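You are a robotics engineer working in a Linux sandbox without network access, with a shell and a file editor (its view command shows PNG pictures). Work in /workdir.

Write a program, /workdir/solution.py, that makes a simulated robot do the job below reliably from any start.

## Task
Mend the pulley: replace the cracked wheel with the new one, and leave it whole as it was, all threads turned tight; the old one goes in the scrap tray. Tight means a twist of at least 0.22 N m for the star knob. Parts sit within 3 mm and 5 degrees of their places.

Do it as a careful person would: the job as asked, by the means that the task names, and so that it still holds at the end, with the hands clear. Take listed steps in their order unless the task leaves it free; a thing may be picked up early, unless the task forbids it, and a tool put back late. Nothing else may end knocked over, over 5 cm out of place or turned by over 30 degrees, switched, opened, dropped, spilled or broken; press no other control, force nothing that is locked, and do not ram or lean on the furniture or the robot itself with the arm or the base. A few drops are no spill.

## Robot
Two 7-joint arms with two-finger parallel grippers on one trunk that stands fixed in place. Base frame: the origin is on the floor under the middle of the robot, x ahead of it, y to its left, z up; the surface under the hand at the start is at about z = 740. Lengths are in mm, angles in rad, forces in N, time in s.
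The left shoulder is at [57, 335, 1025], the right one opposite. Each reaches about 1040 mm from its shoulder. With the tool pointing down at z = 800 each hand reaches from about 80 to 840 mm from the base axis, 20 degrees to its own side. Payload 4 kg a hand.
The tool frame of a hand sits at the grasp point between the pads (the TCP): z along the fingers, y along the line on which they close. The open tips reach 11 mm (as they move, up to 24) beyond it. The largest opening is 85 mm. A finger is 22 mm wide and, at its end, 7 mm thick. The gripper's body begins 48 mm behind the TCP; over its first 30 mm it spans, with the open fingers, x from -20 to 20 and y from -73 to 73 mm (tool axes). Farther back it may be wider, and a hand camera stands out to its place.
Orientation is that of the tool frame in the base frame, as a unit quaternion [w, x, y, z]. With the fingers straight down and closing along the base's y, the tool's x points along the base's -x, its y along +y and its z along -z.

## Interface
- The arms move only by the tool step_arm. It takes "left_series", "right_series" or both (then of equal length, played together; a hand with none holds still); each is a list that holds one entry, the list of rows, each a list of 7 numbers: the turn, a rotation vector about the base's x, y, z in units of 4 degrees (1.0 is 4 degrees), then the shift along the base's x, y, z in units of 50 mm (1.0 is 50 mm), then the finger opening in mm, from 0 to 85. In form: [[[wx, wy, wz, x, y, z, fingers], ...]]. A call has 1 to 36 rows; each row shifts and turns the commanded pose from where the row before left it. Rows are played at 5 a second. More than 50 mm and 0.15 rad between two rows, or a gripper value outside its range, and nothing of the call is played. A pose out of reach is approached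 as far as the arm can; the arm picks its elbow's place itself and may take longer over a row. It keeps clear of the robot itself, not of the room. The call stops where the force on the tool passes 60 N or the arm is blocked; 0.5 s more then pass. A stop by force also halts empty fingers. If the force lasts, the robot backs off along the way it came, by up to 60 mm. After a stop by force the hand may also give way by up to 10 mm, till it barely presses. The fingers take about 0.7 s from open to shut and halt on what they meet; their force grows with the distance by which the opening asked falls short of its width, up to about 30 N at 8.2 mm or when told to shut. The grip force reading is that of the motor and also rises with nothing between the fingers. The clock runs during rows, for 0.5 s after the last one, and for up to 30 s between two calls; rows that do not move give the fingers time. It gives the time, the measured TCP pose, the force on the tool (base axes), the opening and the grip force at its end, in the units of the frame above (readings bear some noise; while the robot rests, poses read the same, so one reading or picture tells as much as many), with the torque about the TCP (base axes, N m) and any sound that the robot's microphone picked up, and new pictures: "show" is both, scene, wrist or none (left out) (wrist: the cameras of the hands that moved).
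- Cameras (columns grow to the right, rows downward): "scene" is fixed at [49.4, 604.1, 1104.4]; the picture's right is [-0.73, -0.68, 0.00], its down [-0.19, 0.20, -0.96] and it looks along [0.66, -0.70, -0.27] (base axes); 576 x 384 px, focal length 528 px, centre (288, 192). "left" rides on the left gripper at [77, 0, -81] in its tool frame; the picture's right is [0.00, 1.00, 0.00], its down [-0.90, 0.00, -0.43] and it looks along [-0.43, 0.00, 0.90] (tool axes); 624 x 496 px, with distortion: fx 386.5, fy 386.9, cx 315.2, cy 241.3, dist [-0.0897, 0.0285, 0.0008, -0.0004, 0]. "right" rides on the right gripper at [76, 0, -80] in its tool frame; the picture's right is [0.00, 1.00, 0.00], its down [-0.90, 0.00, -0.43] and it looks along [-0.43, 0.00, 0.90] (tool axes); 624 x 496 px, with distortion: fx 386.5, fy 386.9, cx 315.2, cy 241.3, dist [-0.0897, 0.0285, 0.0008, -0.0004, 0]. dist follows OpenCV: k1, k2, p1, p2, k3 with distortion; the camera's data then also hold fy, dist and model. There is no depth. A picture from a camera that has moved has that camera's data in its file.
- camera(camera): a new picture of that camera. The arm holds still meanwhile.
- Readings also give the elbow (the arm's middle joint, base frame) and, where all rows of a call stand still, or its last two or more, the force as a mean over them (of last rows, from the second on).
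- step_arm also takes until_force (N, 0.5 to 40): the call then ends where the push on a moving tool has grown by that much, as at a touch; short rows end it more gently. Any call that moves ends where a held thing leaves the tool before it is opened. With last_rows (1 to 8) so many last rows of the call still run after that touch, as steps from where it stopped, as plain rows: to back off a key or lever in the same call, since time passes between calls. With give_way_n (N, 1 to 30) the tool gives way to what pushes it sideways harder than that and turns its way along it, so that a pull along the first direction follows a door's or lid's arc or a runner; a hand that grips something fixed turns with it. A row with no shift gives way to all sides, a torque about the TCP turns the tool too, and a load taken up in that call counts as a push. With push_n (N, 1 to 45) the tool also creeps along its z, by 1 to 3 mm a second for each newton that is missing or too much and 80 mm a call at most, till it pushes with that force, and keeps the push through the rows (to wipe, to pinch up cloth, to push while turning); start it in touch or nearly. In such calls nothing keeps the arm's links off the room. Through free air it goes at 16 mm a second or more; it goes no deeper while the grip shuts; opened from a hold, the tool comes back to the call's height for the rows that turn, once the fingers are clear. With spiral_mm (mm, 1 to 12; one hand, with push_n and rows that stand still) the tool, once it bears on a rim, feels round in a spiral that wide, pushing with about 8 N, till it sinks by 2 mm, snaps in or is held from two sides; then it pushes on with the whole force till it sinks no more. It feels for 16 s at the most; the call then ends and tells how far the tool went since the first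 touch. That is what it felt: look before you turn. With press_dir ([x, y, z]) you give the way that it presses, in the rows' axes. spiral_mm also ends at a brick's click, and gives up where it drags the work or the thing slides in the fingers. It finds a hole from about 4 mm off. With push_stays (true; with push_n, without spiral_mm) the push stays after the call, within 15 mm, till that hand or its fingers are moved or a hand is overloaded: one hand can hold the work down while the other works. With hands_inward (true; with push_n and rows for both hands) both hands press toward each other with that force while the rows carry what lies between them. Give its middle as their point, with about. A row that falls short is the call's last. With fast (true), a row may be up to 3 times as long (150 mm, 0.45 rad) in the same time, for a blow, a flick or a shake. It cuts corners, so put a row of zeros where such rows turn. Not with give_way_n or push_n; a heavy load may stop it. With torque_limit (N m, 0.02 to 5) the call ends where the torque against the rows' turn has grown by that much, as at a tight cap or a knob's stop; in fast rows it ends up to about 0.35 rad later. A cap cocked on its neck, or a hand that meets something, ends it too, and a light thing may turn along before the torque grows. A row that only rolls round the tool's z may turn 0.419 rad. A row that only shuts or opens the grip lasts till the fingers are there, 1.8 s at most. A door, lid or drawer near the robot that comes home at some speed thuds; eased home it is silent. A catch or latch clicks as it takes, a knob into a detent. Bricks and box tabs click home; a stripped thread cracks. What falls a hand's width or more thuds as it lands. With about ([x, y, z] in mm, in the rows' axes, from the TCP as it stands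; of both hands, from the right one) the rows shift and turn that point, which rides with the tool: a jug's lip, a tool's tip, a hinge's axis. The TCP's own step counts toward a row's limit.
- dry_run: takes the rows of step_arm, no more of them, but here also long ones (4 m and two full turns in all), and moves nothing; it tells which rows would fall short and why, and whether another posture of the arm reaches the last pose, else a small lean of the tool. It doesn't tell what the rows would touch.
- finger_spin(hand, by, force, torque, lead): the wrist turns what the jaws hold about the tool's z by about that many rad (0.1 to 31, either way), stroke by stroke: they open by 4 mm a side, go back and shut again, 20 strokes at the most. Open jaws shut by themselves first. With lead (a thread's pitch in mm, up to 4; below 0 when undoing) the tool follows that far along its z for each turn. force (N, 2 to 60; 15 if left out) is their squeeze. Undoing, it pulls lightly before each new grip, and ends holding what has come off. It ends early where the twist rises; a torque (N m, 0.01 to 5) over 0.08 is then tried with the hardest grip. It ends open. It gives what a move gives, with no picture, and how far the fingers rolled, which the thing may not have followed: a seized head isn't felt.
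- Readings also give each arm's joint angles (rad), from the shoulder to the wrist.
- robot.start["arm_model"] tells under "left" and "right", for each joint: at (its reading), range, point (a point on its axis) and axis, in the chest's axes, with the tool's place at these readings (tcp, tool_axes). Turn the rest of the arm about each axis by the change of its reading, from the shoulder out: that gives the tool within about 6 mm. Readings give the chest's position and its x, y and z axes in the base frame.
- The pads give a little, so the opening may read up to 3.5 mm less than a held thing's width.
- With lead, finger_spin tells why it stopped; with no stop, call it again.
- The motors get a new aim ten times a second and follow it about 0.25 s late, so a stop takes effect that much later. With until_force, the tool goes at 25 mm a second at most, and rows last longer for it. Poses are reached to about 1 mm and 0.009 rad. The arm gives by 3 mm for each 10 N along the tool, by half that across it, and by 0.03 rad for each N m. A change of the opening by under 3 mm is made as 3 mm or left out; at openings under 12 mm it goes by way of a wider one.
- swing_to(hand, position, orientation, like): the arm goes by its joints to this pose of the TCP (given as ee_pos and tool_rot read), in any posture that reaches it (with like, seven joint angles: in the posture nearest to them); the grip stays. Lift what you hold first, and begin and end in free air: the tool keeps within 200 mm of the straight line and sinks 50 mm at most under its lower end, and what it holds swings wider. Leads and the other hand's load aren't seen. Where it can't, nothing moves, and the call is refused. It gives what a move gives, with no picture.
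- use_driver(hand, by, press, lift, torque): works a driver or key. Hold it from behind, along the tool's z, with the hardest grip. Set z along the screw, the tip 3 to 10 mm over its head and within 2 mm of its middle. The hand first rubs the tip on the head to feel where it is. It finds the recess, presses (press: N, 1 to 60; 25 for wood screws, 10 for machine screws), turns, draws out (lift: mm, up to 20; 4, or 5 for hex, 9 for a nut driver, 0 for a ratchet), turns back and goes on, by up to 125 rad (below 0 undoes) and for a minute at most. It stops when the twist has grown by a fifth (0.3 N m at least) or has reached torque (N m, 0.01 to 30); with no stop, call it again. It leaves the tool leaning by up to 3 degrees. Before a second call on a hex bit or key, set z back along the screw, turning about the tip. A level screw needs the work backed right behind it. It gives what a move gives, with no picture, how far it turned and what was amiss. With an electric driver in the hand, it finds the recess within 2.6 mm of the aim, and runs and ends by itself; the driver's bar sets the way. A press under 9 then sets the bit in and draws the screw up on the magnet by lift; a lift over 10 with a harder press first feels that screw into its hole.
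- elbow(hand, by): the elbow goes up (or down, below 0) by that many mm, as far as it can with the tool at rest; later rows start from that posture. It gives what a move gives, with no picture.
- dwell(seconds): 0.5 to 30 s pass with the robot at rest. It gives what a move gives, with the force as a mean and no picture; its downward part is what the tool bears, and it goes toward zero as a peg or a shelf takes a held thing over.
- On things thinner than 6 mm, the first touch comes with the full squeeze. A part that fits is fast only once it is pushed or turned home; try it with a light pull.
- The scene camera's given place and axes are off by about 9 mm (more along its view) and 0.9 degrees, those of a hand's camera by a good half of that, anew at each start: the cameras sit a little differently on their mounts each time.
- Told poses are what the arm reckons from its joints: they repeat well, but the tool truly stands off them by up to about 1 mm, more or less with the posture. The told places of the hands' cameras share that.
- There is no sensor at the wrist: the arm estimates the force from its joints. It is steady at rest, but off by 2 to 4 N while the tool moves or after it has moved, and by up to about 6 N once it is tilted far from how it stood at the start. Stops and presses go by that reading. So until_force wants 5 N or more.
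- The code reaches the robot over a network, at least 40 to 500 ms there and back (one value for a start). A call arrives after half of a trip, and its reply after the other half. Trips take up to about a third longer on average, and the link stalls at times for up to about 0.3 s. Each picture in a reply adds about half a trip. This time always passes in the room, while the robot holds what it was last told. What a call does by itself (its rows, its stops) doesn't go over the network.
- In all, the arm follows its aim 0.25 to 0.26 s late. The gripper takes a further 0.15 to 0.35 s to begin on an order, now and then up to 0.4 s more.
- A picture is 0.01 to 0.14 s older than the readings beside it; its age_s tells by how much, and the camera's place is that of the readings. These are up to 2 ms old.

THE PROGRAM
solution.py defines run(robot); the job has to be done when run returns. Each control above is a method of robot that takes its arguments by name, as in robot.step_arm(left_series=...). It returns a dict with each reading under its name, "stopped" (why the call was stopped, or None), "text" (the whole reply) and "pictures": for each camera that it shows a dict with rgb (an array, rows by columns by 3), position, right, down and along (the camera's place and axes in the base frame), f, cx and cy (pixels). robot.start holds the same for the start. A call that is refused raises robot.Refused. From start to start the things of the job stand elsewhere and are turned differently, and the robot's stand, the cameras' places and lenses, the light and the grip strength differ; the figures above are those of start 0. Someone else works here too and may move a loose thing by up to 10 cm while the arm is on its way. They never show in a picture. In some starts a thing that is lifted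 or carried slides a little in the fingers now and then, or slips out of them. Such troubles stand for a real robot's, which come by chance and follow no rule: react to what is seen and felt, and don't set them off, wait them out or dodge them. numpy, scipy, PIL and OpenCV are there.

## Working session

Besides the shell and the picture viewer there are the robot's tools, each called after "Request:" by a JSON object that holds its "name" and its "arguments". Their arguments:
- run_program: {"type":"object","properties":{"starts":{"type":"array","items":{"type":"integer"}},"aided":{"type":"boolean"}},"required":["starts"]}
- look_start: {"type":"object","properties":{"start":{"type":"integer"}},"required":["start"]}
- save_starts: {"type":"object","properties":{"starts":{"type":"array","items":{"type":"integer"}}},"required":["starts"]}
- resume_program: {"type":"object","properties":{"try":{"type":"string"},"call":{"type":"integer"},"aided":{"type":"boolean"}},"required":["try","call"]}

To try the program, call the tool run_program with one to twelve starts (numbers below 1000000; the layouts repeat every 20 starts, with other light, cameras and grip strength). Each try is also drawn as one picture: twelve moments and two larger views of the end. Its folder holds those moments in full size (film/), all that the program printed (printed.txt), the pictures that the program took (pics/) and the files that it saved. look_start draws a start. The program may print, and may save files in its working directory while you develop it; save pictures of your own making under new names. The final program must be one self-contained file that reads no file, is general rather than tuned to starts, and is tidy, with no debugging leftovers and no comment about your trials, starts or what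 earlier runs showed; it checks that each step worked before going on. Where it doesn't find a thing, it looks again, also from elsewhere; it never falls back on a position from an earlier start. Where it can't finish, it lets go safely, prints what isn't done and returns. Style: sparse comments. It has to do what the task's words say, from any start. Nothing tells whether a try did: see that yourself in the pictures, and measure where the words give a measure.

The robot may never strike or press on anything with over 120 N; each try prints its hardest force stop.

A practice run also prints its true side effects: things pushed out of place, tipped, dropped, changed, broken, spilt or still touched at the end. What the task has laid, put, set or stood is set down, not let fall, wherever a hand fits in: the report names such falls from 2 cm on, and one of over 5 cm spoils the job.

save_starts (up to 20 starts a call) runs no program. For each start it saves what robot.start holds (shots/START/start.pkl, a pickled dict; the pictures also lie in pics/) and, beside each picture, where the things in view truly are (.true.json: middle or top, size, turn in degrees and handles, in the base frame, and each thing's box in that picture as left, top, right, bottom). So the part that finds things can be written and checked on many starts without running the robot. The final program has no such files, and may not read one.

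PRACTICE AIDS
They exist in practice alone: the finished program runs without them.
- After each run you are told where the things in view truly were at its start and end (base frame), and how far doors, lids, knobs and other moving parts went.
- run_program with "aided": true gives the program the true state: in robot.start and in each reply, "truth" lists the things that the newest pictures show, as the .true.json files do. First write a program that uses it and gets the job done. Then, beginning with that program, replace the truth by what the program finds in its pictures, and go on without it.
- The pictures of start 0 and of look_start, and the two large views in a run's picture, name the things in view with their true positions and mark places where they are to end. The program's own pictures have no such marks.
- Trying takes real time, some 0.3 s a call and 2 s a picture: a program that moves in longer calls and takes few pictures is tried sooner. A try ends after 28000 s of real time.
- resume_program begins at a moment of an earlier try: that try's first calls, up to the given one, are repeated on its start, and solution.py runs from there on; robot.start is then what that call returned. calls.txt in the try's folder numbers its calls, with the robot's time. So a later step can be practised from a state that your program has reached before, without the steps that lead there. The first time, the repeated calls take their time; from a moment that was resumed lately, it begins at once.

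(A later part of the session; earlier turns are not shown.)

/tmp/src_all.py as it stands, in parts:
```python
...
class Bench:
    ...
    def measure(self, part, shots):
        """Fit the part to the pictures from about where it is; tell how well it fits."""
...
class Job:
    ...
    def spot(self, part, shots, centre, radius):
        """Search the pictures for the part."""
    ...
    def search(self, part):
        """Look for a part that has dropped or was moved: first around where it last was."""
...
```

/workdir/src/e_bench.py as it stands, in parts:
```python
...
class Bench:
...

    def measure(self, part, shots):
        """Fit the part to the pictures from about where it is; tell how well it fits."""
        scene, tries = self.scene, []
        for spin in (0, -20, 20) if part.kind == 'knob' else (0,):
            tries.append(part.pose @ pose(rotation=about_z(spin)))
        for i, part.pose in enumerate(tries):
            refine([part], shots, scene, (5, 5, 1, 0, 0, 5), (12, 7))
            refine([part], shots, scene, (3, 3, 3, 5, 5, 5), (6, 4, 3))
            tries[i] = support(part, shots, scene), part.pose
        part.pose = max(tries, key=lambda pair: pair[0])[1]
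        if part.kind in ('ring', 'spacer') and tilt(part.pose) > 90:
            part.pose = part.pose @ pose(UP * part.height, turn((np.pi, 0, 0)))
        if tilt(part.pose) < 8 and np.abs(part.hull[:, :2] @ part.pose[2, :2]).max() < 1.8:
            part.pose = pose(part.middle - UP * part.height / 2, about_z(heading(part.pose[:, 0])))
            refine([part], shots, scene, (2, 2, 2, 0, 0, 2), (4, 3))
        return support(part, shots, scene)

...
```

```bash
cd /workdir && cat > dev_l.py <<'EOF'
import sys,re
# usage: dev_l.py log from to [regex-to-keep]
a,b=int(sys.argv[2]),int(sys.argv[3]); keep=sys.argv[4] if len(sys.argv)>4 else '.'
n=0;inspot=False
for l in open(f'/workdir/runs/{sys.argv[1]}/log.txt'):
    if l[:4].strip().isdigit(): n=int(l[:4]); l=l[:5]+l[12:].lstrip()
    if ' spot(' in l: inspot=True; sc=[]; continue
    if inspot and 'measure(' in l: sc.append(re.search(r'= (\S+)',l)[1]); continue
    if 'spot =' in l: inspot=False; l=l.rstrip()+' scores '+','.join(sorted(sc)[::-1][:6])+'\n'
    if a<=n<=b and re.search(keep,l):
        l=re.sub(r' rt \d+ cpu \d+','',l); l=re.sub(r'\.0\b','',l); l=re.sub(r' +',' ',l).replace(', ',',').replace('measure','m').replace('; the commanded pose is now the measured one','')
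        l=re.sub(r'feel\(\[(\S+) (\S+) (\S+) [^]]*\](,\d+)?\) = (\S+) \[(\S+) (\S+) (\S+) .*',lambda m:'feel z%s short %s at z%s dxy %.1f %.1f'%(m[3],m[5],m[8],float(m[6])-float(m[1]),float(m[7])-float(m[2])),l)
        print(l.rstrip()[:200])
EOF
python3 dev_l.py 010_start15 70 120 'star knobA>, \(#'; python3 dev_l.py 010_start16 50 130 'star knobA>, \(#'; python3 dev_l.py 010_start1 60 700 | grep -v "feel.*short 0 " | grep -v "plan(\|pick(\|lay_down\|thread_on"
```

```text
 74 m(<star knobA>,(#19,#20)) = 0.69 [694.3 -68 815.3 h-40.4 t0] TRUE [694,-68,828] h109 t0 err [ 0.3 -0. -0.7]
 79 m(<star knobA>,(#21,#22)) = 0.67 [694.7 -68.2 816.1 h-41 t0] TRUE [694,-68,828] h109 t0 err [ 0.7 -0.2 0.1]
 92 m(<star knobA>,(#23,#24)) = 0.71 [694.4 -68 815.2 h-42.5 t0] TRUE [694,-68,828] h-133 t0 err [ 0.4 0. -0.8]
 97 m(<star knobA>,(#25,#26)) = 0.62 [694.4 -68.4 816.6 h-42 t0] TRUE [694,-68,828] h-133 t0 err [ 0.4 -0.4 0.6]
 110 m(<star knobA>,(#27,#28)) = 0.72 [694.3 -68.4 815.5 h-43.6 t0] TRUE [694,-68,828] h-14 t0 err [ 0.3 -0.4 -0.5]
 67 m(<star knobA>,(#19,#20)) = 0.65 [545.4 -17.6 815.1 h-121 t0] TRUE [545,-18,828] h-91 t0 err [ 0.4 0.4 -0.9]
 73 m(<star knobA>,(#21,#22)) = 0.66 [544.9 -17.2 814.9 h-120.7 t0] TRUE [545,-18,828] h-91 t0 err [-0.1 0.8 -1.1]
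 86 m(<star knobA>,(#23,#24)) = 0.67 [545.2 -17.1 815.1 h-123.4 t0] TRUE [544,-17,828] h27 t0 err [ 1.2 -0.1 -0.9]
 91 m(<star knobA>,(#25,#26)) = 0.73 [544.6 -16.8 814.8 h-123.1 t0] TRUE [544,-17,828] h27 t0 err [ 0.6 0.2 -1.2]
 104 m(<star knobA>,(#27,#28)) = 0.76 [544.6 -17 815.6 h-122.1 t0] TRUE [544,-17,828] h149 t0 err [ 0.6 -0. -0.4]
 109 m(<star knobA>,(#29,#30)) = 0.70 [544.3 -16.8 815.1 h-121.6 t0] TRUE [544,-17,828] h149 t0 err [ 0.3 0.2 -0.9]
 120 m(<star knobA>,(#31,#32)) = 0.71 [545.1 -17.1 814.7 h-164.9 t0] TRUE [544,-17,828] h-14 t0 err [ 1.1 -0.1 -1.3]
 64 spin = False
 68 m_pulley((#19,#20)) = 0.79 [696.5 140.4 740.1 h-89.9 t0] TRUE [695,140,780] h-90 t0 err [ 1.5 0.4 -0.4]
 68 m(<star knobA>,(#19,#20)) = 0.74 [696.9 81.8 814.7 h-120 t0] TRUE [696,82,828] h-89 t0 err [ 0.9 -0.2 -1.3]
 68 spin(<star knobA>,1,3)
 73 m_pulley((#21,#22)) = 0.80 [696.3 140.4 740.6 h-90 t0] TRUE [695,140,780] h-90 t0 err [1.3 0.4 0.1]
 73 m(<star knobA>,(#21,#22)) = 0.75 [696.6 82.3 815.4 h-119.6 t0] TRUE [696,82,828] h-89 t0 err [ 0.6 0.3 -0.6]
 82 spin = False
 86 m_pulley((#23,#24)) = 0.80 [696.5 140.5 740.3 h-90 t0] TRUE [696,140,780] h-90 t0 err [ 0.5 0.5 -0.2]
 86 m(<star knobA>,(#23,#24)) = 0.76 [696.7 82.2 814.9 h-119.6 t0] TRUE [696,82,828] h31 t0 err [ 0.7 0.2 -1.1]
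 86 spin(<star knobA>,1,3)
 91 m_pulley((#25,#26)) = 0.80 [696.4 140.6 740.6 h-90.1 t0] TRUE [696,140,780] h-90 t0 err [0.4 0.6 0.1]
 91 m(<star knobA>,(#25,#26)) = 0.77 [696.4 82.7 815.4 h-119.5 t0] TRUE [696,82,828] h31 t0 err [ 0.4 0.7 -0.6]
 100 spin = False
 104 m_pulley((#27,#28)) = 0.82 [696.7 140.8 740 h-90.1 t0] TRUE [696,141,780] h-90 t0 err [ 0.7 -0.2 -0.5]
 104 m(<star knobA>,(#27,#28)) = 0.73 [696.9 82.9 815 h-116.7 t0] TRUE [696,83,828] h154 t0 err [ 0.9 -0.1 -1. ]
 104 bring(<star knobA>,laid_aside)
 109 m_pulley((#29,#30)) = 0.77 [696.7 140.8 740.4 h-90.1 t0] TRUE [696,141,780] h-90 t0 err [ 0.7 -0.2 -0.1]
 109 m(<star knobA>,(#29,#30)) = 0.78 [696.7 83.1 815.6 h-116.8 t0] TRUE [696,83,828] h154 t0 err [ 0.7 0.1 -0.4]
 115 inspect_load(left) = True held [ 0.04 -0.44 31. ] ax [0.08 0.08] [595.7 69.5 753.8 h-116.1 t0.1] TRUE [595,69,766] h154 t0 err [ 0.6 0.4 -0.2]
 118 feel z765 short 5.97 at z770.9 dxy 0.7 -0.5
 123 m(<star knobA>,(#32,#33)) = 0.83 [595 69.6 740.1 h-115.8 t0] TRUE [595,69,752] h154 t0 err [0. 0.6 0.1]
 123 take_off_knob(<star knobB>)
 123 spin(<star knobB>,1,9)
 127 m_pulley((#34,#35)) = 0.82 [696.5 140.8 740.4 h-90 t0] TRUE [696,141,780] h-90 t0 err [ 0.5 -0.2 -0.1]
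 127 m(<star knobB>,(#34,#35)) = 0.73 [696.5 199 806.4 h-60 t0] TRUE [696,199,819] h-90 t0 err [ 0.5 -0. -0.6]
 148 spin = False
 152 m_pulley((#36,#37)) = 0.80 [696.7 140.9 740 h-90 t0] TRUE [696,141,780] h-90 t0 err [ 0.7 -0.1 -0.5]
 152 m(<star knobB>,(#36,#37)) = 0.77 [696.7 198.6 815.1 h-64 t0] TRUE [696,199,828] h-94 t0 err [ 0.7 -0.4 -0.9]
 152 bring(<star knobB>,laid_aside)
 156 m_pulley((#38,#39)) = 0.81 [696.8 141 740.1 h-89.9 t0] TRUE [696,141,780] h-90 t0 err [ 0.8 -0. -0.4]
 156 m(<star knobB>,(#38,#39)) = 0.79 [696.6 198.7 815.2 h-64.3 t0] TRUE [696,199,828] h-94 t0 err [ 0.6 -0.3 -0.8]
 162 inspect_load(left) = True held [ 0.81 0.13 31.29] ax [ 0.12 -0. ] [594.9 199.7 754.4 h-72.2 t0.1] TRUE [594,200,766] h-102 t0 err [ 0.9 -0.3 0.4]
 165 feel z765.3 short 5.86 at z771.1 dxy 0.3 -0.7
 170 m(<star knobB>,(#41,#42)) = 0.84 [595.6 199.5 739.7 h-72.7 t0] TRUE [595,199,752] h-102 t0 err [ 0.6 0.5 -0.3]
 170 bring(<hanger>,laid_aside)
 174 m_pulley((#43,#44)) = 0.87 [696.7 140.7 739.3 h-90 t0] TRUE [696,141,780] h-90 t0 err [ 0.7 -0.3 -1.2]
 174 m(<hanger>,(#43,#44)) = 0.73 [696.8 141.4 807.5 h-90 t3] TRUE [696,141,824] h-90 t0 err [ 0.9 -0.7 4.5]
 180 inspect_load(left) = True held [-1.92 -0.46 37.41] ax [ 2.15 -0.11] [534.9 143.6 750.2 h-90.2 t1.7] TRUE [535,145,771] h-90 t3 err [-0.1 -0.7 0.2]
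 183 feel z771.5 short 6.24 at z777.7 dxy 0.1 0.0
 188 m(<hanger>,(#46,#47)) = 0.61 [535.6 145.9 739.8 h-90 t0] TRUE [535,146,761] h-90 t0 err [ 0.6 -0.1 -0.2]
 188 bring(<spacerB>,laid_aside)
 192 m_pulley((#48,#49)) = 0.71 [696.7 140.6 739.5 h-90.1 t0] TRUE [696,141,780] h-90 t0 err [ 0.7 -0.4 -1. ]
 192 m(<spacerB>,(#48,#49)) = 0.65 [696.6 199 795.3 h-104 t0] TRUE [696,199,798] h-90 t0 err [0.6 0. 1.8]
 198 inspect_load(left) = True held [ 1. 0.27 25.53] ax [-1.59 -0. ] [609.8 141 753.5 h-119.4 t1.6] TRUE [610,140,757] h-104 t0 err [-0.1 0.8 1. ]
 201 feel z759.7 short 6.57 at z766.2 dxy 1.1 -0.2
 206 m(<spacerB>,(#51,#52)) = 0.69 [611.1 139.3 740.6 h-128.1 t0] TRUE [611,139,744] h-104 t0 err [0.1 0.3 1.1]
 206 bring(<spacerA>,laid_aside)
 211 m_pulley((#53,#54)) = 0.70 [696.8 140.8 740.2 h-90.1 t0] TRUE [696,141,780] h-90 t0 err [ 0.8 -0.2 -0.3]
 211 m(<spacerA>,(#53,#54)) = 0.66 [696.5 82.4 795.9 h-100.2 t0] TRUE [696,83,798] h-90 t0 err [ 0.5 -0.6 2.4]
 217 inspect_load(left) = True held [ 0.63 -0.34 25.34] ax [-0.62 -0.16] [598.8 15.4 753.2 h-99.7 t1] TRUE [599,16,756] h-89 t0 err [-0.1 -0.6 1.7]
 220 feel z759.3 short 8.25 at z767.6 dxy 0.1 0.0
 225 m(<spacerA>,(#56,#57)) = 0.67 [600.6 15.6 741.4 h-110.4 t0] TRUE [600,16,744] h-89 t0 err [ 0.6 -0.4 1.9]
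 225 bring(<side plate>,laid_aside)
 229 m_pulley((#58,#59)) = 0.81 [696.2 141 740.2 h-90.1 t0] TRUE [696,141,780] h-90 t0 err [ 0.2 0. -0.3]
 229 m(<side plate>,(#58,#59)) = 0.72 [696.5 141.8 789.4 h-90 t0] TRUE [696,141,796] h-90 t0 err [ 0.5 0.8 -0.6]
 235 inspect_load(left) = True held [ 0.17 -0.26 29.89] ax [0.34 0.08] [580.1 354.4 754.6 h-90.2 t0.3] TRUE [580,354,761] h-90 t0 err [ 0.1 0.4 -0.4]
 238 feel z763.9 short 5.28 at z769.1 dxy 0.8 0.0
 243 m(<side plate>,(#61,#62)) = 0.81 [580.9 354.9 740 h-89.8 t0] TRUE [580,354,746] h-90 t0 err [0.9 0.9 0. ]
 243 bring(<thrust ringA>,laid_aside)
 247 m_pulley((#63,#64)) = 0.70 [696.8 140.9 740.4 h-90.1 t0] TRUE [696,141,780] h-90 t0 err [ 0.8 -0.1 -0.1]
 247 m(<thrust ringA>,(#63,#64)) = 0.77 [696.9 82.7 779.9 h-89 t0] TRUE [696,82,784] h-90 t0 err [0.9 0.7 0.4]
 253 inspect_load(left) = True held [ 1.31 0.1 24.24] ax [-0.93 -0.22] [548.6 29.4 755.1 h-59.5 t1] TRUE [548,30,758] h-60 t0 err [ 0.6 -0.5 1.6]
 256 feel z758.3 short 7.07 at z765.3 dxy -0.5 0.3
 261 m(<thrust ringA>,(#66,#67)) = 0.70 [550.6 31.4 739.6 h-64.4 t0] TRUE [550,31,744] h-60 t0 err [0.6 0.4 0.1]
 261 bring(<cracked wheelA>,scrapped,<scrap tray>)
 266 m_pulley((#68,#69)) = 0.59 [696.6 140.5 741 h-90.2 t0] TRUE [696,141,780] h-90 t0 err [ 0.6 -0.5 0.5]
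 266 m(<cracked wheelA>,(#68,#69)) = 0.58 [696.5 82.3 748.7 h-89.2 t0] TRUE [696,82,764] h-90 t0 err [0.5 0.3 0.7]
 274 m(<scrap tray>,(#70,#71)) = 0.58 [690.7 -153.7 738.6 h-0.2 t2.8] TRUE [690,-150,757] h-90 t0 err [ 0.1 -3.2 -1.4]
 276 inspect_load(right) = True held [ 6.65 -0.58 47.54] ax [-11.36 0.09] [691 -153.6 755.8 h-161.7 t1.8] TRUE [691,-153,771] h-160 t2 err [ 0.3 -1. 0.8]
 279 feel z784.6 short 7.35 at z791.9 dxy 0.2 0.8
 284 m(<cracked wheelA>,(#73,#74)) = 0.68 [692 -154.4 744.2 h-162.8 t0] TRUE [692,-154,760] h-160 t0 err [-0. -0.4 0.2]
 284 bring(<new wheelA>,seated,<frame>)
 289 m_pulley((#75,#76)) = 0.74 [696.4 141 740 h-90.1 t0] TRUE [696,141,780] h-90 t0 err [ 0.4 0. -0.5]
 294 m(<new wheelA>,(#77,#78)) = 0.04 [753.6 424 739.7 h3.4 t5] TRUE [712,392,756] h44 t0 err [42. 30.7 -0.4]
the new wheel is not where it was
 294 recover()
 295 search(<new wheelA>)
 303 spot = True [713 392.4 739.3 h-3.8 t0] TRUE [712,392,756] h44 t0 err [ 1. 0.4 -0.7] scores 0.87,0.10
 307 m_pulley((#83,#84)) = 0.71 [696.6 140.9 740.2 h-90.1 t0] TRUE [696,141,780] h-90 t0 err [ 0.6 -0.1 -0.3]
 311 m(<new wheelA>,(#85,#86)) = 0.78 [713 392.4 740.3 h-14.1 t0] TRUE [712,392,756] h44 t0 err [1. 0.4 0.3]
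 317 inspect_load(left) = True held [-0.51 0.61 46.41] ax [0.74 0. ] [697.1 84.4 827.2 h-37.5 t0.8] TRUE [695,84,844] h20 t0 err [ 1.9 0.3 -0.8]
 325 m_pulley((#88,#89)) = 0.55 [696.6 140.8 740.6 h-90.3 t0] TRUE [696,141,780] h-90 t0 err [ 0.6 -0.2 0.1]
 325 m(<new wheelA>,(#88,#89)) = 0.73 [696.6 82.5 748.5 h-51.7 t0] TRUE [696,82,764] h20 t0 err [0.6 0.5 0.5]
 325 bring(<thrust ringA>,seated,<frame>)
 329 m_pulley((#90,#91)) = 0.84 [696.3 140.8 740.5 h-90.2 t0] TRUE [696,141,780] h-90 t0 err [ 0.3 -0.2 0. ]
 333 m(<thrust ringA>,(#92,#93)) = 0.71 [550.4 31.2 740.1 h-73.3 t0] TRUE [550,31,744] h-60 t0 err [0.4 0.2 0.6]
 339 inspect_load(left) = True held [ 1.04 0.07 23.14] ax [-0.55 0.16] [695 82.1 829.3 h-103.9 t0.6] TRUE [695,82,833] h-90 t0 err [0. 0.1 0.8]
 342 feel z799.7 short 5.73 at z805.4 dxy -0.5 -0.1
 347 m_pulley((#95,#96)) = 0.80 [696.4 141 740.5 h-90.2 t0] TRUE [696,141,780] h-90 t0 err [ 0.4 -0. -0. ]
 347 m(<thrust ringA>,(#95,#96)) = 0.61 [697 83.1 780.3 h-110.2 t0] TRUE [696,83,784] h-86 t0 err [1. 0.1 0.8]
 347 bring(<side plate>,seated,<frame>)
 351 m_pulley((#97,#98)) = 0.86 [696.1 141 740.2 h-90.1 t0] TRUE [696,141,780] h-90 t0 err [ 0.1 -0. -0.3]
 355 m(<side plate>,(#99,#100)) = 0.84 [580.9 355 739.9 h-89.8 t0] TRUE [580,354,746] h-90 t0 err [ 0.9 1. -0.1]
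 361 inspect_load(left) = True held [-0.26 -0.02 28.73] ax [ 0.09 -0. ] [696 140.6 827.4 h-90.4 t0.2] TRUE [696,140,834] h-90 t0 err [ 0.1 0.5 -0.6]
 369 m_pulley((#102,#103)) = 0.82 [696.2 141 740.3 h-90.1 t0] TRUE [696,141,780] h-90 t0 err [ 0.2 0. -0.2]
 369 m(<side plate>,(#102,#103)) = 0.71 [696.7 141.5 789.5 h-90.3 t0] TRUE [696,141,796] h-90 t0 err [ 0.7 0.5 -0.5]
 369 bring(<spacerA>,seated,<frame>)
 373 m_pulley((#104,#105)) = 0.82 [696.5 140.9 740.6 h-90.2 t0] TRUE [696,141,780] h-90 t0 err [ 0.5 -0.1 0.1]
 377 m(<spacerA>,(#106,#107)) = 0.63 [601.2 16.2 740.3 h-119.3 t0] TRUE [600,16,744] h-89 t0 err [1.2 0.2 0.8]
 383 inspect_load(left) = True held [ 1.76 -0.15 23.69] ax [-0.72 0.06] [695.4 81.3 828.7 h-134.1 t0.9] TRUE [696,82,832] h-104 t0 err [-0.5 -0.6 1.2]
 392 m_pulley((#109,#110)) = 0.84 [696.7 140.7 740.5 h-90.2 t0] TRUE [696,141,780] h-90 t0 err [ 0.7 -0.3 0. ]
 392 m(<spacerA>,(#109,#110)) = 0.60 [696.6 82.5 795.5 h-144.6 t0] TRUE [696,83,798] h-105 t0 err [ 0.6 -0.5 2. ]
 392 bring(<spacerB>,seated,<frame>)
 396 m_pulley((#111,#112)) = 0.78 [696.4 140.8 740.6 h-90 t0] TRUE [696,141,780] h-90 t0 err [ 0.4 -0.2 0.1]
 400 m(<spacerB>,(#113,#114)) = 0.65 [611.4 140 740.1 h-135.7 t0] TRUE [611,139,744] h-104 t0 err [0.4 1. 0.6]
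 406 inspect_load(left) = True held [ 1.72 -0.05 23.65] ax [-0.81 0.11] [695.4 198.5 829.3 h-150.1 t0.9] TRUE [695,199,832] h-119 t0 err [ 0.4 -0.5 1.8]
 415 m_pulley((#116,#117)) = 0.78 [696.5 140.8 740.5 h-90 t0] TRUE [696,140,780] h-90 t0 err [0.5 0.8 0. ]
 415 m(<spacerB>,(#116,#117)) = 0.65 [696.2 199.2 795.7 h-161.3 t0] TRUE [696,199,798] h-118 t0 err [0.2 0.2 2.2]
 415 bring(<hanger>,seated,<frame>)
 419 m_pulley((#118,#119)) = 0.88 [696.2 140.9 740.2 h-90.1 t0] TRUE [696,140,780] h-90 t0 err [ 0.2 0.9 -0.3]
 423 m(<hanger>,(#120,#121)) = 0.68 [535.4 145.8 740.8 h-89.8 t0] TRUE [535,146,761] h-90 t0 err [ 0.4 -0.2 0.8]
 429 inspect_load(left) = True held [ 0.19 0.18 30.54] ax [-1.5 -0. ] [697.2 140.7 830 h-90.2 t1.7] TRUE [697,141,849] h-90 t0 err [0.2 0.3 1.9]
 432 feel z829.7 short 6.39 at z836.1 dxy 0.3 -0.5
 433 | the left tool went since the first touch: [-1.3,-1.5,-3.7]
 440 m_pulley((#123,#124)) = 0.80 [695 139.5 740.2 h-90.1 t0] TRUE [695,139,780] h-90 t0 err [ 0. 0.5 -0.3]
 440 m(<hanger>,(#123,#124)) = 0.75 [696.3 138.5 807.1 h-90.2 t2.3] TRUE [696,139,824] h-90 t0 err [0.3 0.4 4.1]
 444 m_pulley((#125,#126)) = 0.78 [694.9 139.8 740 h-90.2 t0] TRUE [695,139,780] h-90 t0 err [-0.1 0.8 -0.5]
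 448 m_pulley((#127,#128)) = 0.80 [695 139.6 740.1 h-90.2 t0] TRUE [695,139,780] h-90 t0 err [-0. 0.6 -0.4]
 448 m(<hanger>,(#127,#128)) = 0.73 [696.3 138.6 806.8 h-90.2 t2.2] TRUE [696,139,824] h-90 t0 err [0.3 0.4 3.7]
 454 inspect_load(left) = True held [-0.62 0.37 34.01] ax [0.65 0.07] [694.6 139.9 825.7 h-90.4 t0.6] TRUE [694,139,844] h-90 t2 err [0.6 0.7 2.7]
 457 feel z833.1 short 6.09 at z839.2 dxy 0.1 0.5
 458 | the left tool went since the first touch: [0,0.4,-2.7]
 467 m_pulley((#130,#131)) = 0.86 [695.5 140 739.8 h-90.1 t0] TRUE [696,140,780] h-90 t0 err [-0.5 -0. -0.7]
 467 m(<hanger>,(#130,#131)) = 0.65 [696 139.2 804.8 h-89.6 t0] TRUE [695,140,824] h-89 t0 err [ 1. -0.8 1.8]
 467 put_on_knob(<star knobB>)
 467 bring(<star knobB>,seated,<frame>)
 471 m_pulley((#132,#133)) = 0.79 [695.7 140 740.1 h-90 t0] TRUE [696,140,780] h-90 t0 err [-0.3 -0. -0.4]
 475 m(<star knobB>,(#134,#135)) = 0.75 [595.4 199.7 739.5 h-73 t0] TRUE [595,199,752] h-102 t0 err [ 0.4 0.7 -0.5]
 481 inspect_load(left) = True held [-0.56 -0.16 29.82] ax [ 0.6 -0.16] [696.1 198.6 827.6 h-134.1 t0.5] TRUE [695,198,840] h-164 t0 err [ 1. 0.5 -0.4]
 489 m_pulley((#137,#138)) = 0.79 [695.4 140 739.4 h-89.7 t0] TRUE [695,140,780] h-90 t0 err [ 0.4 -0. -1.1]
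 489 m(<star knobB>,(#137,#138)) = 0.69 [696.3 198.1 814.5 h-134.8 t0] TRUE [695,198,828] h-164 t0 err [ 1.3 0.1 -1.5]
 489 spin(<star knobB>,-1,5)
 494 m_pulley((#139,#140)) = 0.85 [695.3 139.7 739.6 h-89.8 t0] TRUE [695,140,780] h-90 t0 err [ 0.3 -0.3 -0.9]
 494 m(<star knobB>,(#139,#140)) = 0.77 [695.8 197.8 815.7 h-134.2 t0] TRUE [695,198,828] h-164 t0 err [ 0.8 -0.2 -0.3]
 507 spin = False
 507 bring(<star knobB>,seated,<frame>)
 507 spin(<star knobB>,-1,5)
 512 m_pulley((#141,#142)) = 0.86 [695.6 139.7 739.8 h-90.1 t0] TRUE [696,140,780] h-90 t0 err [-0.4 -0.3 -0.7]
 512 m(<star knobB>,(#141,#142)) = 0.77 [696.4 197.9 810 h-93.7 t0] TRUE [696,198,822] h-124 t0 err [ 0.4 -0.1 0. ]
 520 | stopped in row 11 (left hand): the torque grew by the amount asked; the commanded pose is now the md one
 521 spin = True
 521 wring(<star knobB>)
 525 m_pulley((#143,#144)) = 0.83 [695.3 139.6 739.8 h-90.2 t0] TRUE [696,140,780] h-90 t0 err [-0.7 -0.4 -0.7]
 525 m(<star knobB>,(#143,#144)) = 0.76 [696.2 197.9 806.7 h-84.5 t0] TRUE [696,198,819] h-174 t0 err [ 0.2 -0.1 -0.3]
 548 wring = 0.45
 548 put_on_knob(<star knobA>)
 548 bring(<star knobA>,seated,<frame>)
 552 m_pulley((#145,#146)) = 0.79 [695.2 140.6 740.1 h-90.6 t0] TRUE [695,140,780] h-91 t0 err [ 0.2 0.6 -0.4]
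 556 m(<star knobA>,(#147,#148)) = 0.80 [594.9 69.3 740.1 h-115.8 t0] TRUE [595,69,752] h154 t0 err [-0.1 0.3 0.1]
 562 inspect_load(left) = True held [-0.44 0.22 31.34] ax [-0.5 0.09] [695.6 82.3 828 h-170.4 t0.6] TRUE [695,82,840] h99 t1 err [ 0.7 0.3 -0. ]
 570 m_pulley((#150,#151)) = 0.80 [695.3 140.5 739.7 h-90.4 t0] TRUE [695,140,780] h-90 t0 err [ 0.3 0.5 -0.8]
 570 m(<star knobA>,(#150,#151)) = 0.73 [695.5 82.3 815 h-172.2 t0] TRUE [695,82,828] h98 t0 err [ 0.5 0.3 -1. ]
 570 spin(<star knobA>,-1,5)
 575 m_pulley((#152,#153)) = 0.82 [694.9 140.3 740.6 h-90.3 t0] TRUE [695,140,780] h-90 t0 err [-0.1 0.3 0.1]
 575 m(<star knobA>,(#152,#153)) = 0.69 [695.4 82.2 815.1 h-172 t0] TRUE [695,82,828] h98 t0 err [ 0.4 0.2 -0.9]
 588 spin = False
 588 bring(<star knobA>,seated,<frame>)
 588 spin(<star knobA>,-1,5)
 593 m_pulley((#154,#155)) = 0.83 [695.6 139.8 740.7 h-89.9 t0] TRUE [696,140,780] h-90 t0 err [-0.4 -0.2 0.2]
 593 m(<star knobA>,(#154,#155)) = 0.67 [696.3 82.3 810 h170.9 t0] TRUE [696,82,822] h141 t0 err [ 0.3 0.3 -0. ]
 601 | stopped in row 12 (left hand): the torque grew by the amount asked; the commanded pose is now the md one
 602 spin = True
 602 wring(<star knobA>)
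 606 m_pulley((#156,#157)) = 0.73 [695.9 140.2 740.6 h-90.1 t0] TRUE [696,140,780] h-90 t0 err [-0.1 0.2 0.1]
 606 m(<star knobA>,(#156,#157)) = 0.77 [696.1 82 806.1 h-152 t0] TRUE [696,82,818] h58 t0 err [ 0.1 -0. 0.1]
 622 wring = 0.63
 622 recover()
 624 END
```

```bash
cd /workdir && grep -n -v '^ *[0-9]' runs/010_start0/log.txt; python3 dev_l.py 010_start0 0 800 | grep -B4 -A9 "new wheel slipped" | grep -v "plan(\|pick(" | cut -c1-170; echo ...; python3 dev_l.py 010_start0 0 800 | grep -B4 -A52 "hanger slipped" | grep -v "plan(\|pick(\|short 0 \|m_pulley" | cut -c1-170; grep "wring =\|END" runs/010_start0/log.txt
```

```text
155:the new wheel slipped out of the fingers
244:the hanger slipped out of the fingers
340:the hanger does not go on
 274 feel z783.7 short 0 at z784.4 dxy 0.2 -1.0
 276 feel z795.7 short 0 at z796.5 dxy 0.3 -0.4
 276 thread_on(left,[644.5 33.8 749 h100.3 t0])
 277 | stopped in row 4 (left hand): the held thing left the tool; the commanded pose is now the md one
the new wheel slipped out of the fingers
 277 recover()
 278 search(<new wheelA>)
 286 spot = True [657.8 301.8 740 h-4.3 t0] TRUE [657,302,756] h-156 t0 err [ 0.8 -0.2 -0. ] scores 0.81,0.26,0.23,0.23,0.23,0.16
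 290 m_pulley((#79,#80)) = 0.64 [645.8 91.7 740.8 h-91.3 t0] TRUE [644,91,780] h-90 t0 err [1.8 0.7 0.3]
 294 m(<new wheelA>,(#81,#82)) = 0.52 [656.8 303 740.5 h-5.6 t0] TRUE [657,302,756] h-156 t0 err [-0.2 1. 0.5]
 296 feel z786 short 0 at z785.1 dxy -0.5 0.6
...
 412 thread_on(left,[645.2 91.1 803.3 h-91.1 t0])
 413 | stopped in row 4 (left hand): the held thing left the tool; the commanded pose is now the md one
the hanger slipped out of the fingers
 413 recover()
 414 search(<hanger>)
 422 spot = True [499 52 739.4 h-91.9 t0] TRUE [499,51,761] h-91 t0 err [ 0. 1. -0.6] scores 0.52,0.51,0.43,0.32,0.28,0.27
 430 m(<hanger>,(#124,#125)) = 0.47 [500.2 50.2 739.8 h-92 t0] TRUE [499,51,761] h-91 t0 err [ 1.2 -0.8 -0.2]
 434 thread_on(left,[645.9 90.4 802.3 h-91.4 t0])
 436 inspect_load(left) = True held [-1.54 0.4 31.03] ax [-0.15 -0.04] [645.7 90.3 831.8 h-92.2 t3.2] TRUE [645,91,850] h-91 t0 err [ 0.6 -1.9 2.8]
 438 inspect_load(left) = True held [-1.84 0.34 30.99] ax [-0.27 -0.04] [646.4 89.7 828.7 h-91.4 t0.1] TRUE [646,91,847] h-90 t3 err [ 0.4 -1.4 2.7]
 441 feel z829.2 short 7.70 at z836.9 dxy -0.6 -0.6
 442 | the left tool went since the first touch: [0.6,-1.7,-3]
 444 feel z829.2 short 5.10 at z833.9 dxy -0.5 -2.0
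 449 m(<hanger>,(#128,#129)) = 0.52 [645.7 90.3 807.6 h-92 t2.8] TRUE [645,90,824] h-91 t0 err [ 1.1 -0.7 4.5]
 457 m(<hanger>,(#132,#133)) = 0.54 [645.8 90.3 807.9 h-92.1 t3.6] TRUE [645,90,824] h-91 t0 err [ 1.3 -1. 4.9]
 461 thread_on(left,[645.7 89.4 801.4 h-91.8 t0])
 463 inspect_load(left) = True held [-0.81 0.72 34.91] ax [ 0.31 -0.04] [645.3 88.5 826.1 h-92.2 t0.1] TRUE [645,90,844] h-91 t3 err [ 0.3 -1.5 3.1]
 466 feel z832.3 short 8.50 at z840.8 dxy 0.3 -0.3
 467 | the left tool went since the first touch: [-0.7,-0.3,-2]
 469 feel z832.3 short 6.64 at z838.9 dxy -0.4 -0.7
 470 | the left tool went since the first touch: [0.7,1,-1.7]
 478 m(<hanger>,(#135,#136)) = 0.52 [645.7 90.5 804.2 h-92.2 t0] TRUE [645,91,824] h-91 t0 err [ 0.7 -0.5 1.2]
 486 m(<hanger>,(#139,#140)) = 0.56 [645.4 90.9 807.4 h-92 t3.3] TRUE [645,91,824] h-91 t0 err [ 0.8 -1.2 4.4]
 490 thread_on(left,[645.4 89.6 801.6 h-91.8 t0])
 492 inspect_load(left) = True held [-1. 0.59 33.59] ax [-0.37 -0.12] [645.5 88.8 826.5 h-91.9 t0.4] TRUE [645,90,844] h-91 t3 err [ 0.5 -1.3 3.5]
 495 feel z831.2 short 8.29 at z839.5 dxy 0.0 -0.5
 496 | the left tool went since the first touch: [-0.5,-1,-1.5]
 499 inspect_load(left) = True held [ 0.5 0.4 32.8] ax [-5.82 -0.12] [643.5 90.5 829.5 h-92.2 t5.5] TRUE [643,90,848] h-91 t3 err [ 0.7 -1.5 2.4]
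 501 inspect_load(left) = True held [ 0.49 0.48 32.53] ax [-5.88 -0.13] [644.3 89.3 829 h-91.8 t0.5] TRUE [644,90,847] h-91 t3 err [ 0.5 -0.8 3. ]
 505 feel z830 short 4.86 at z834.9 dxy -0.1 -0.2
 663 1327.9  wring = 0.68 
 738 1507.7  wring = 0.56 
 740 1513.3 END rt 3241 cpu 43
```

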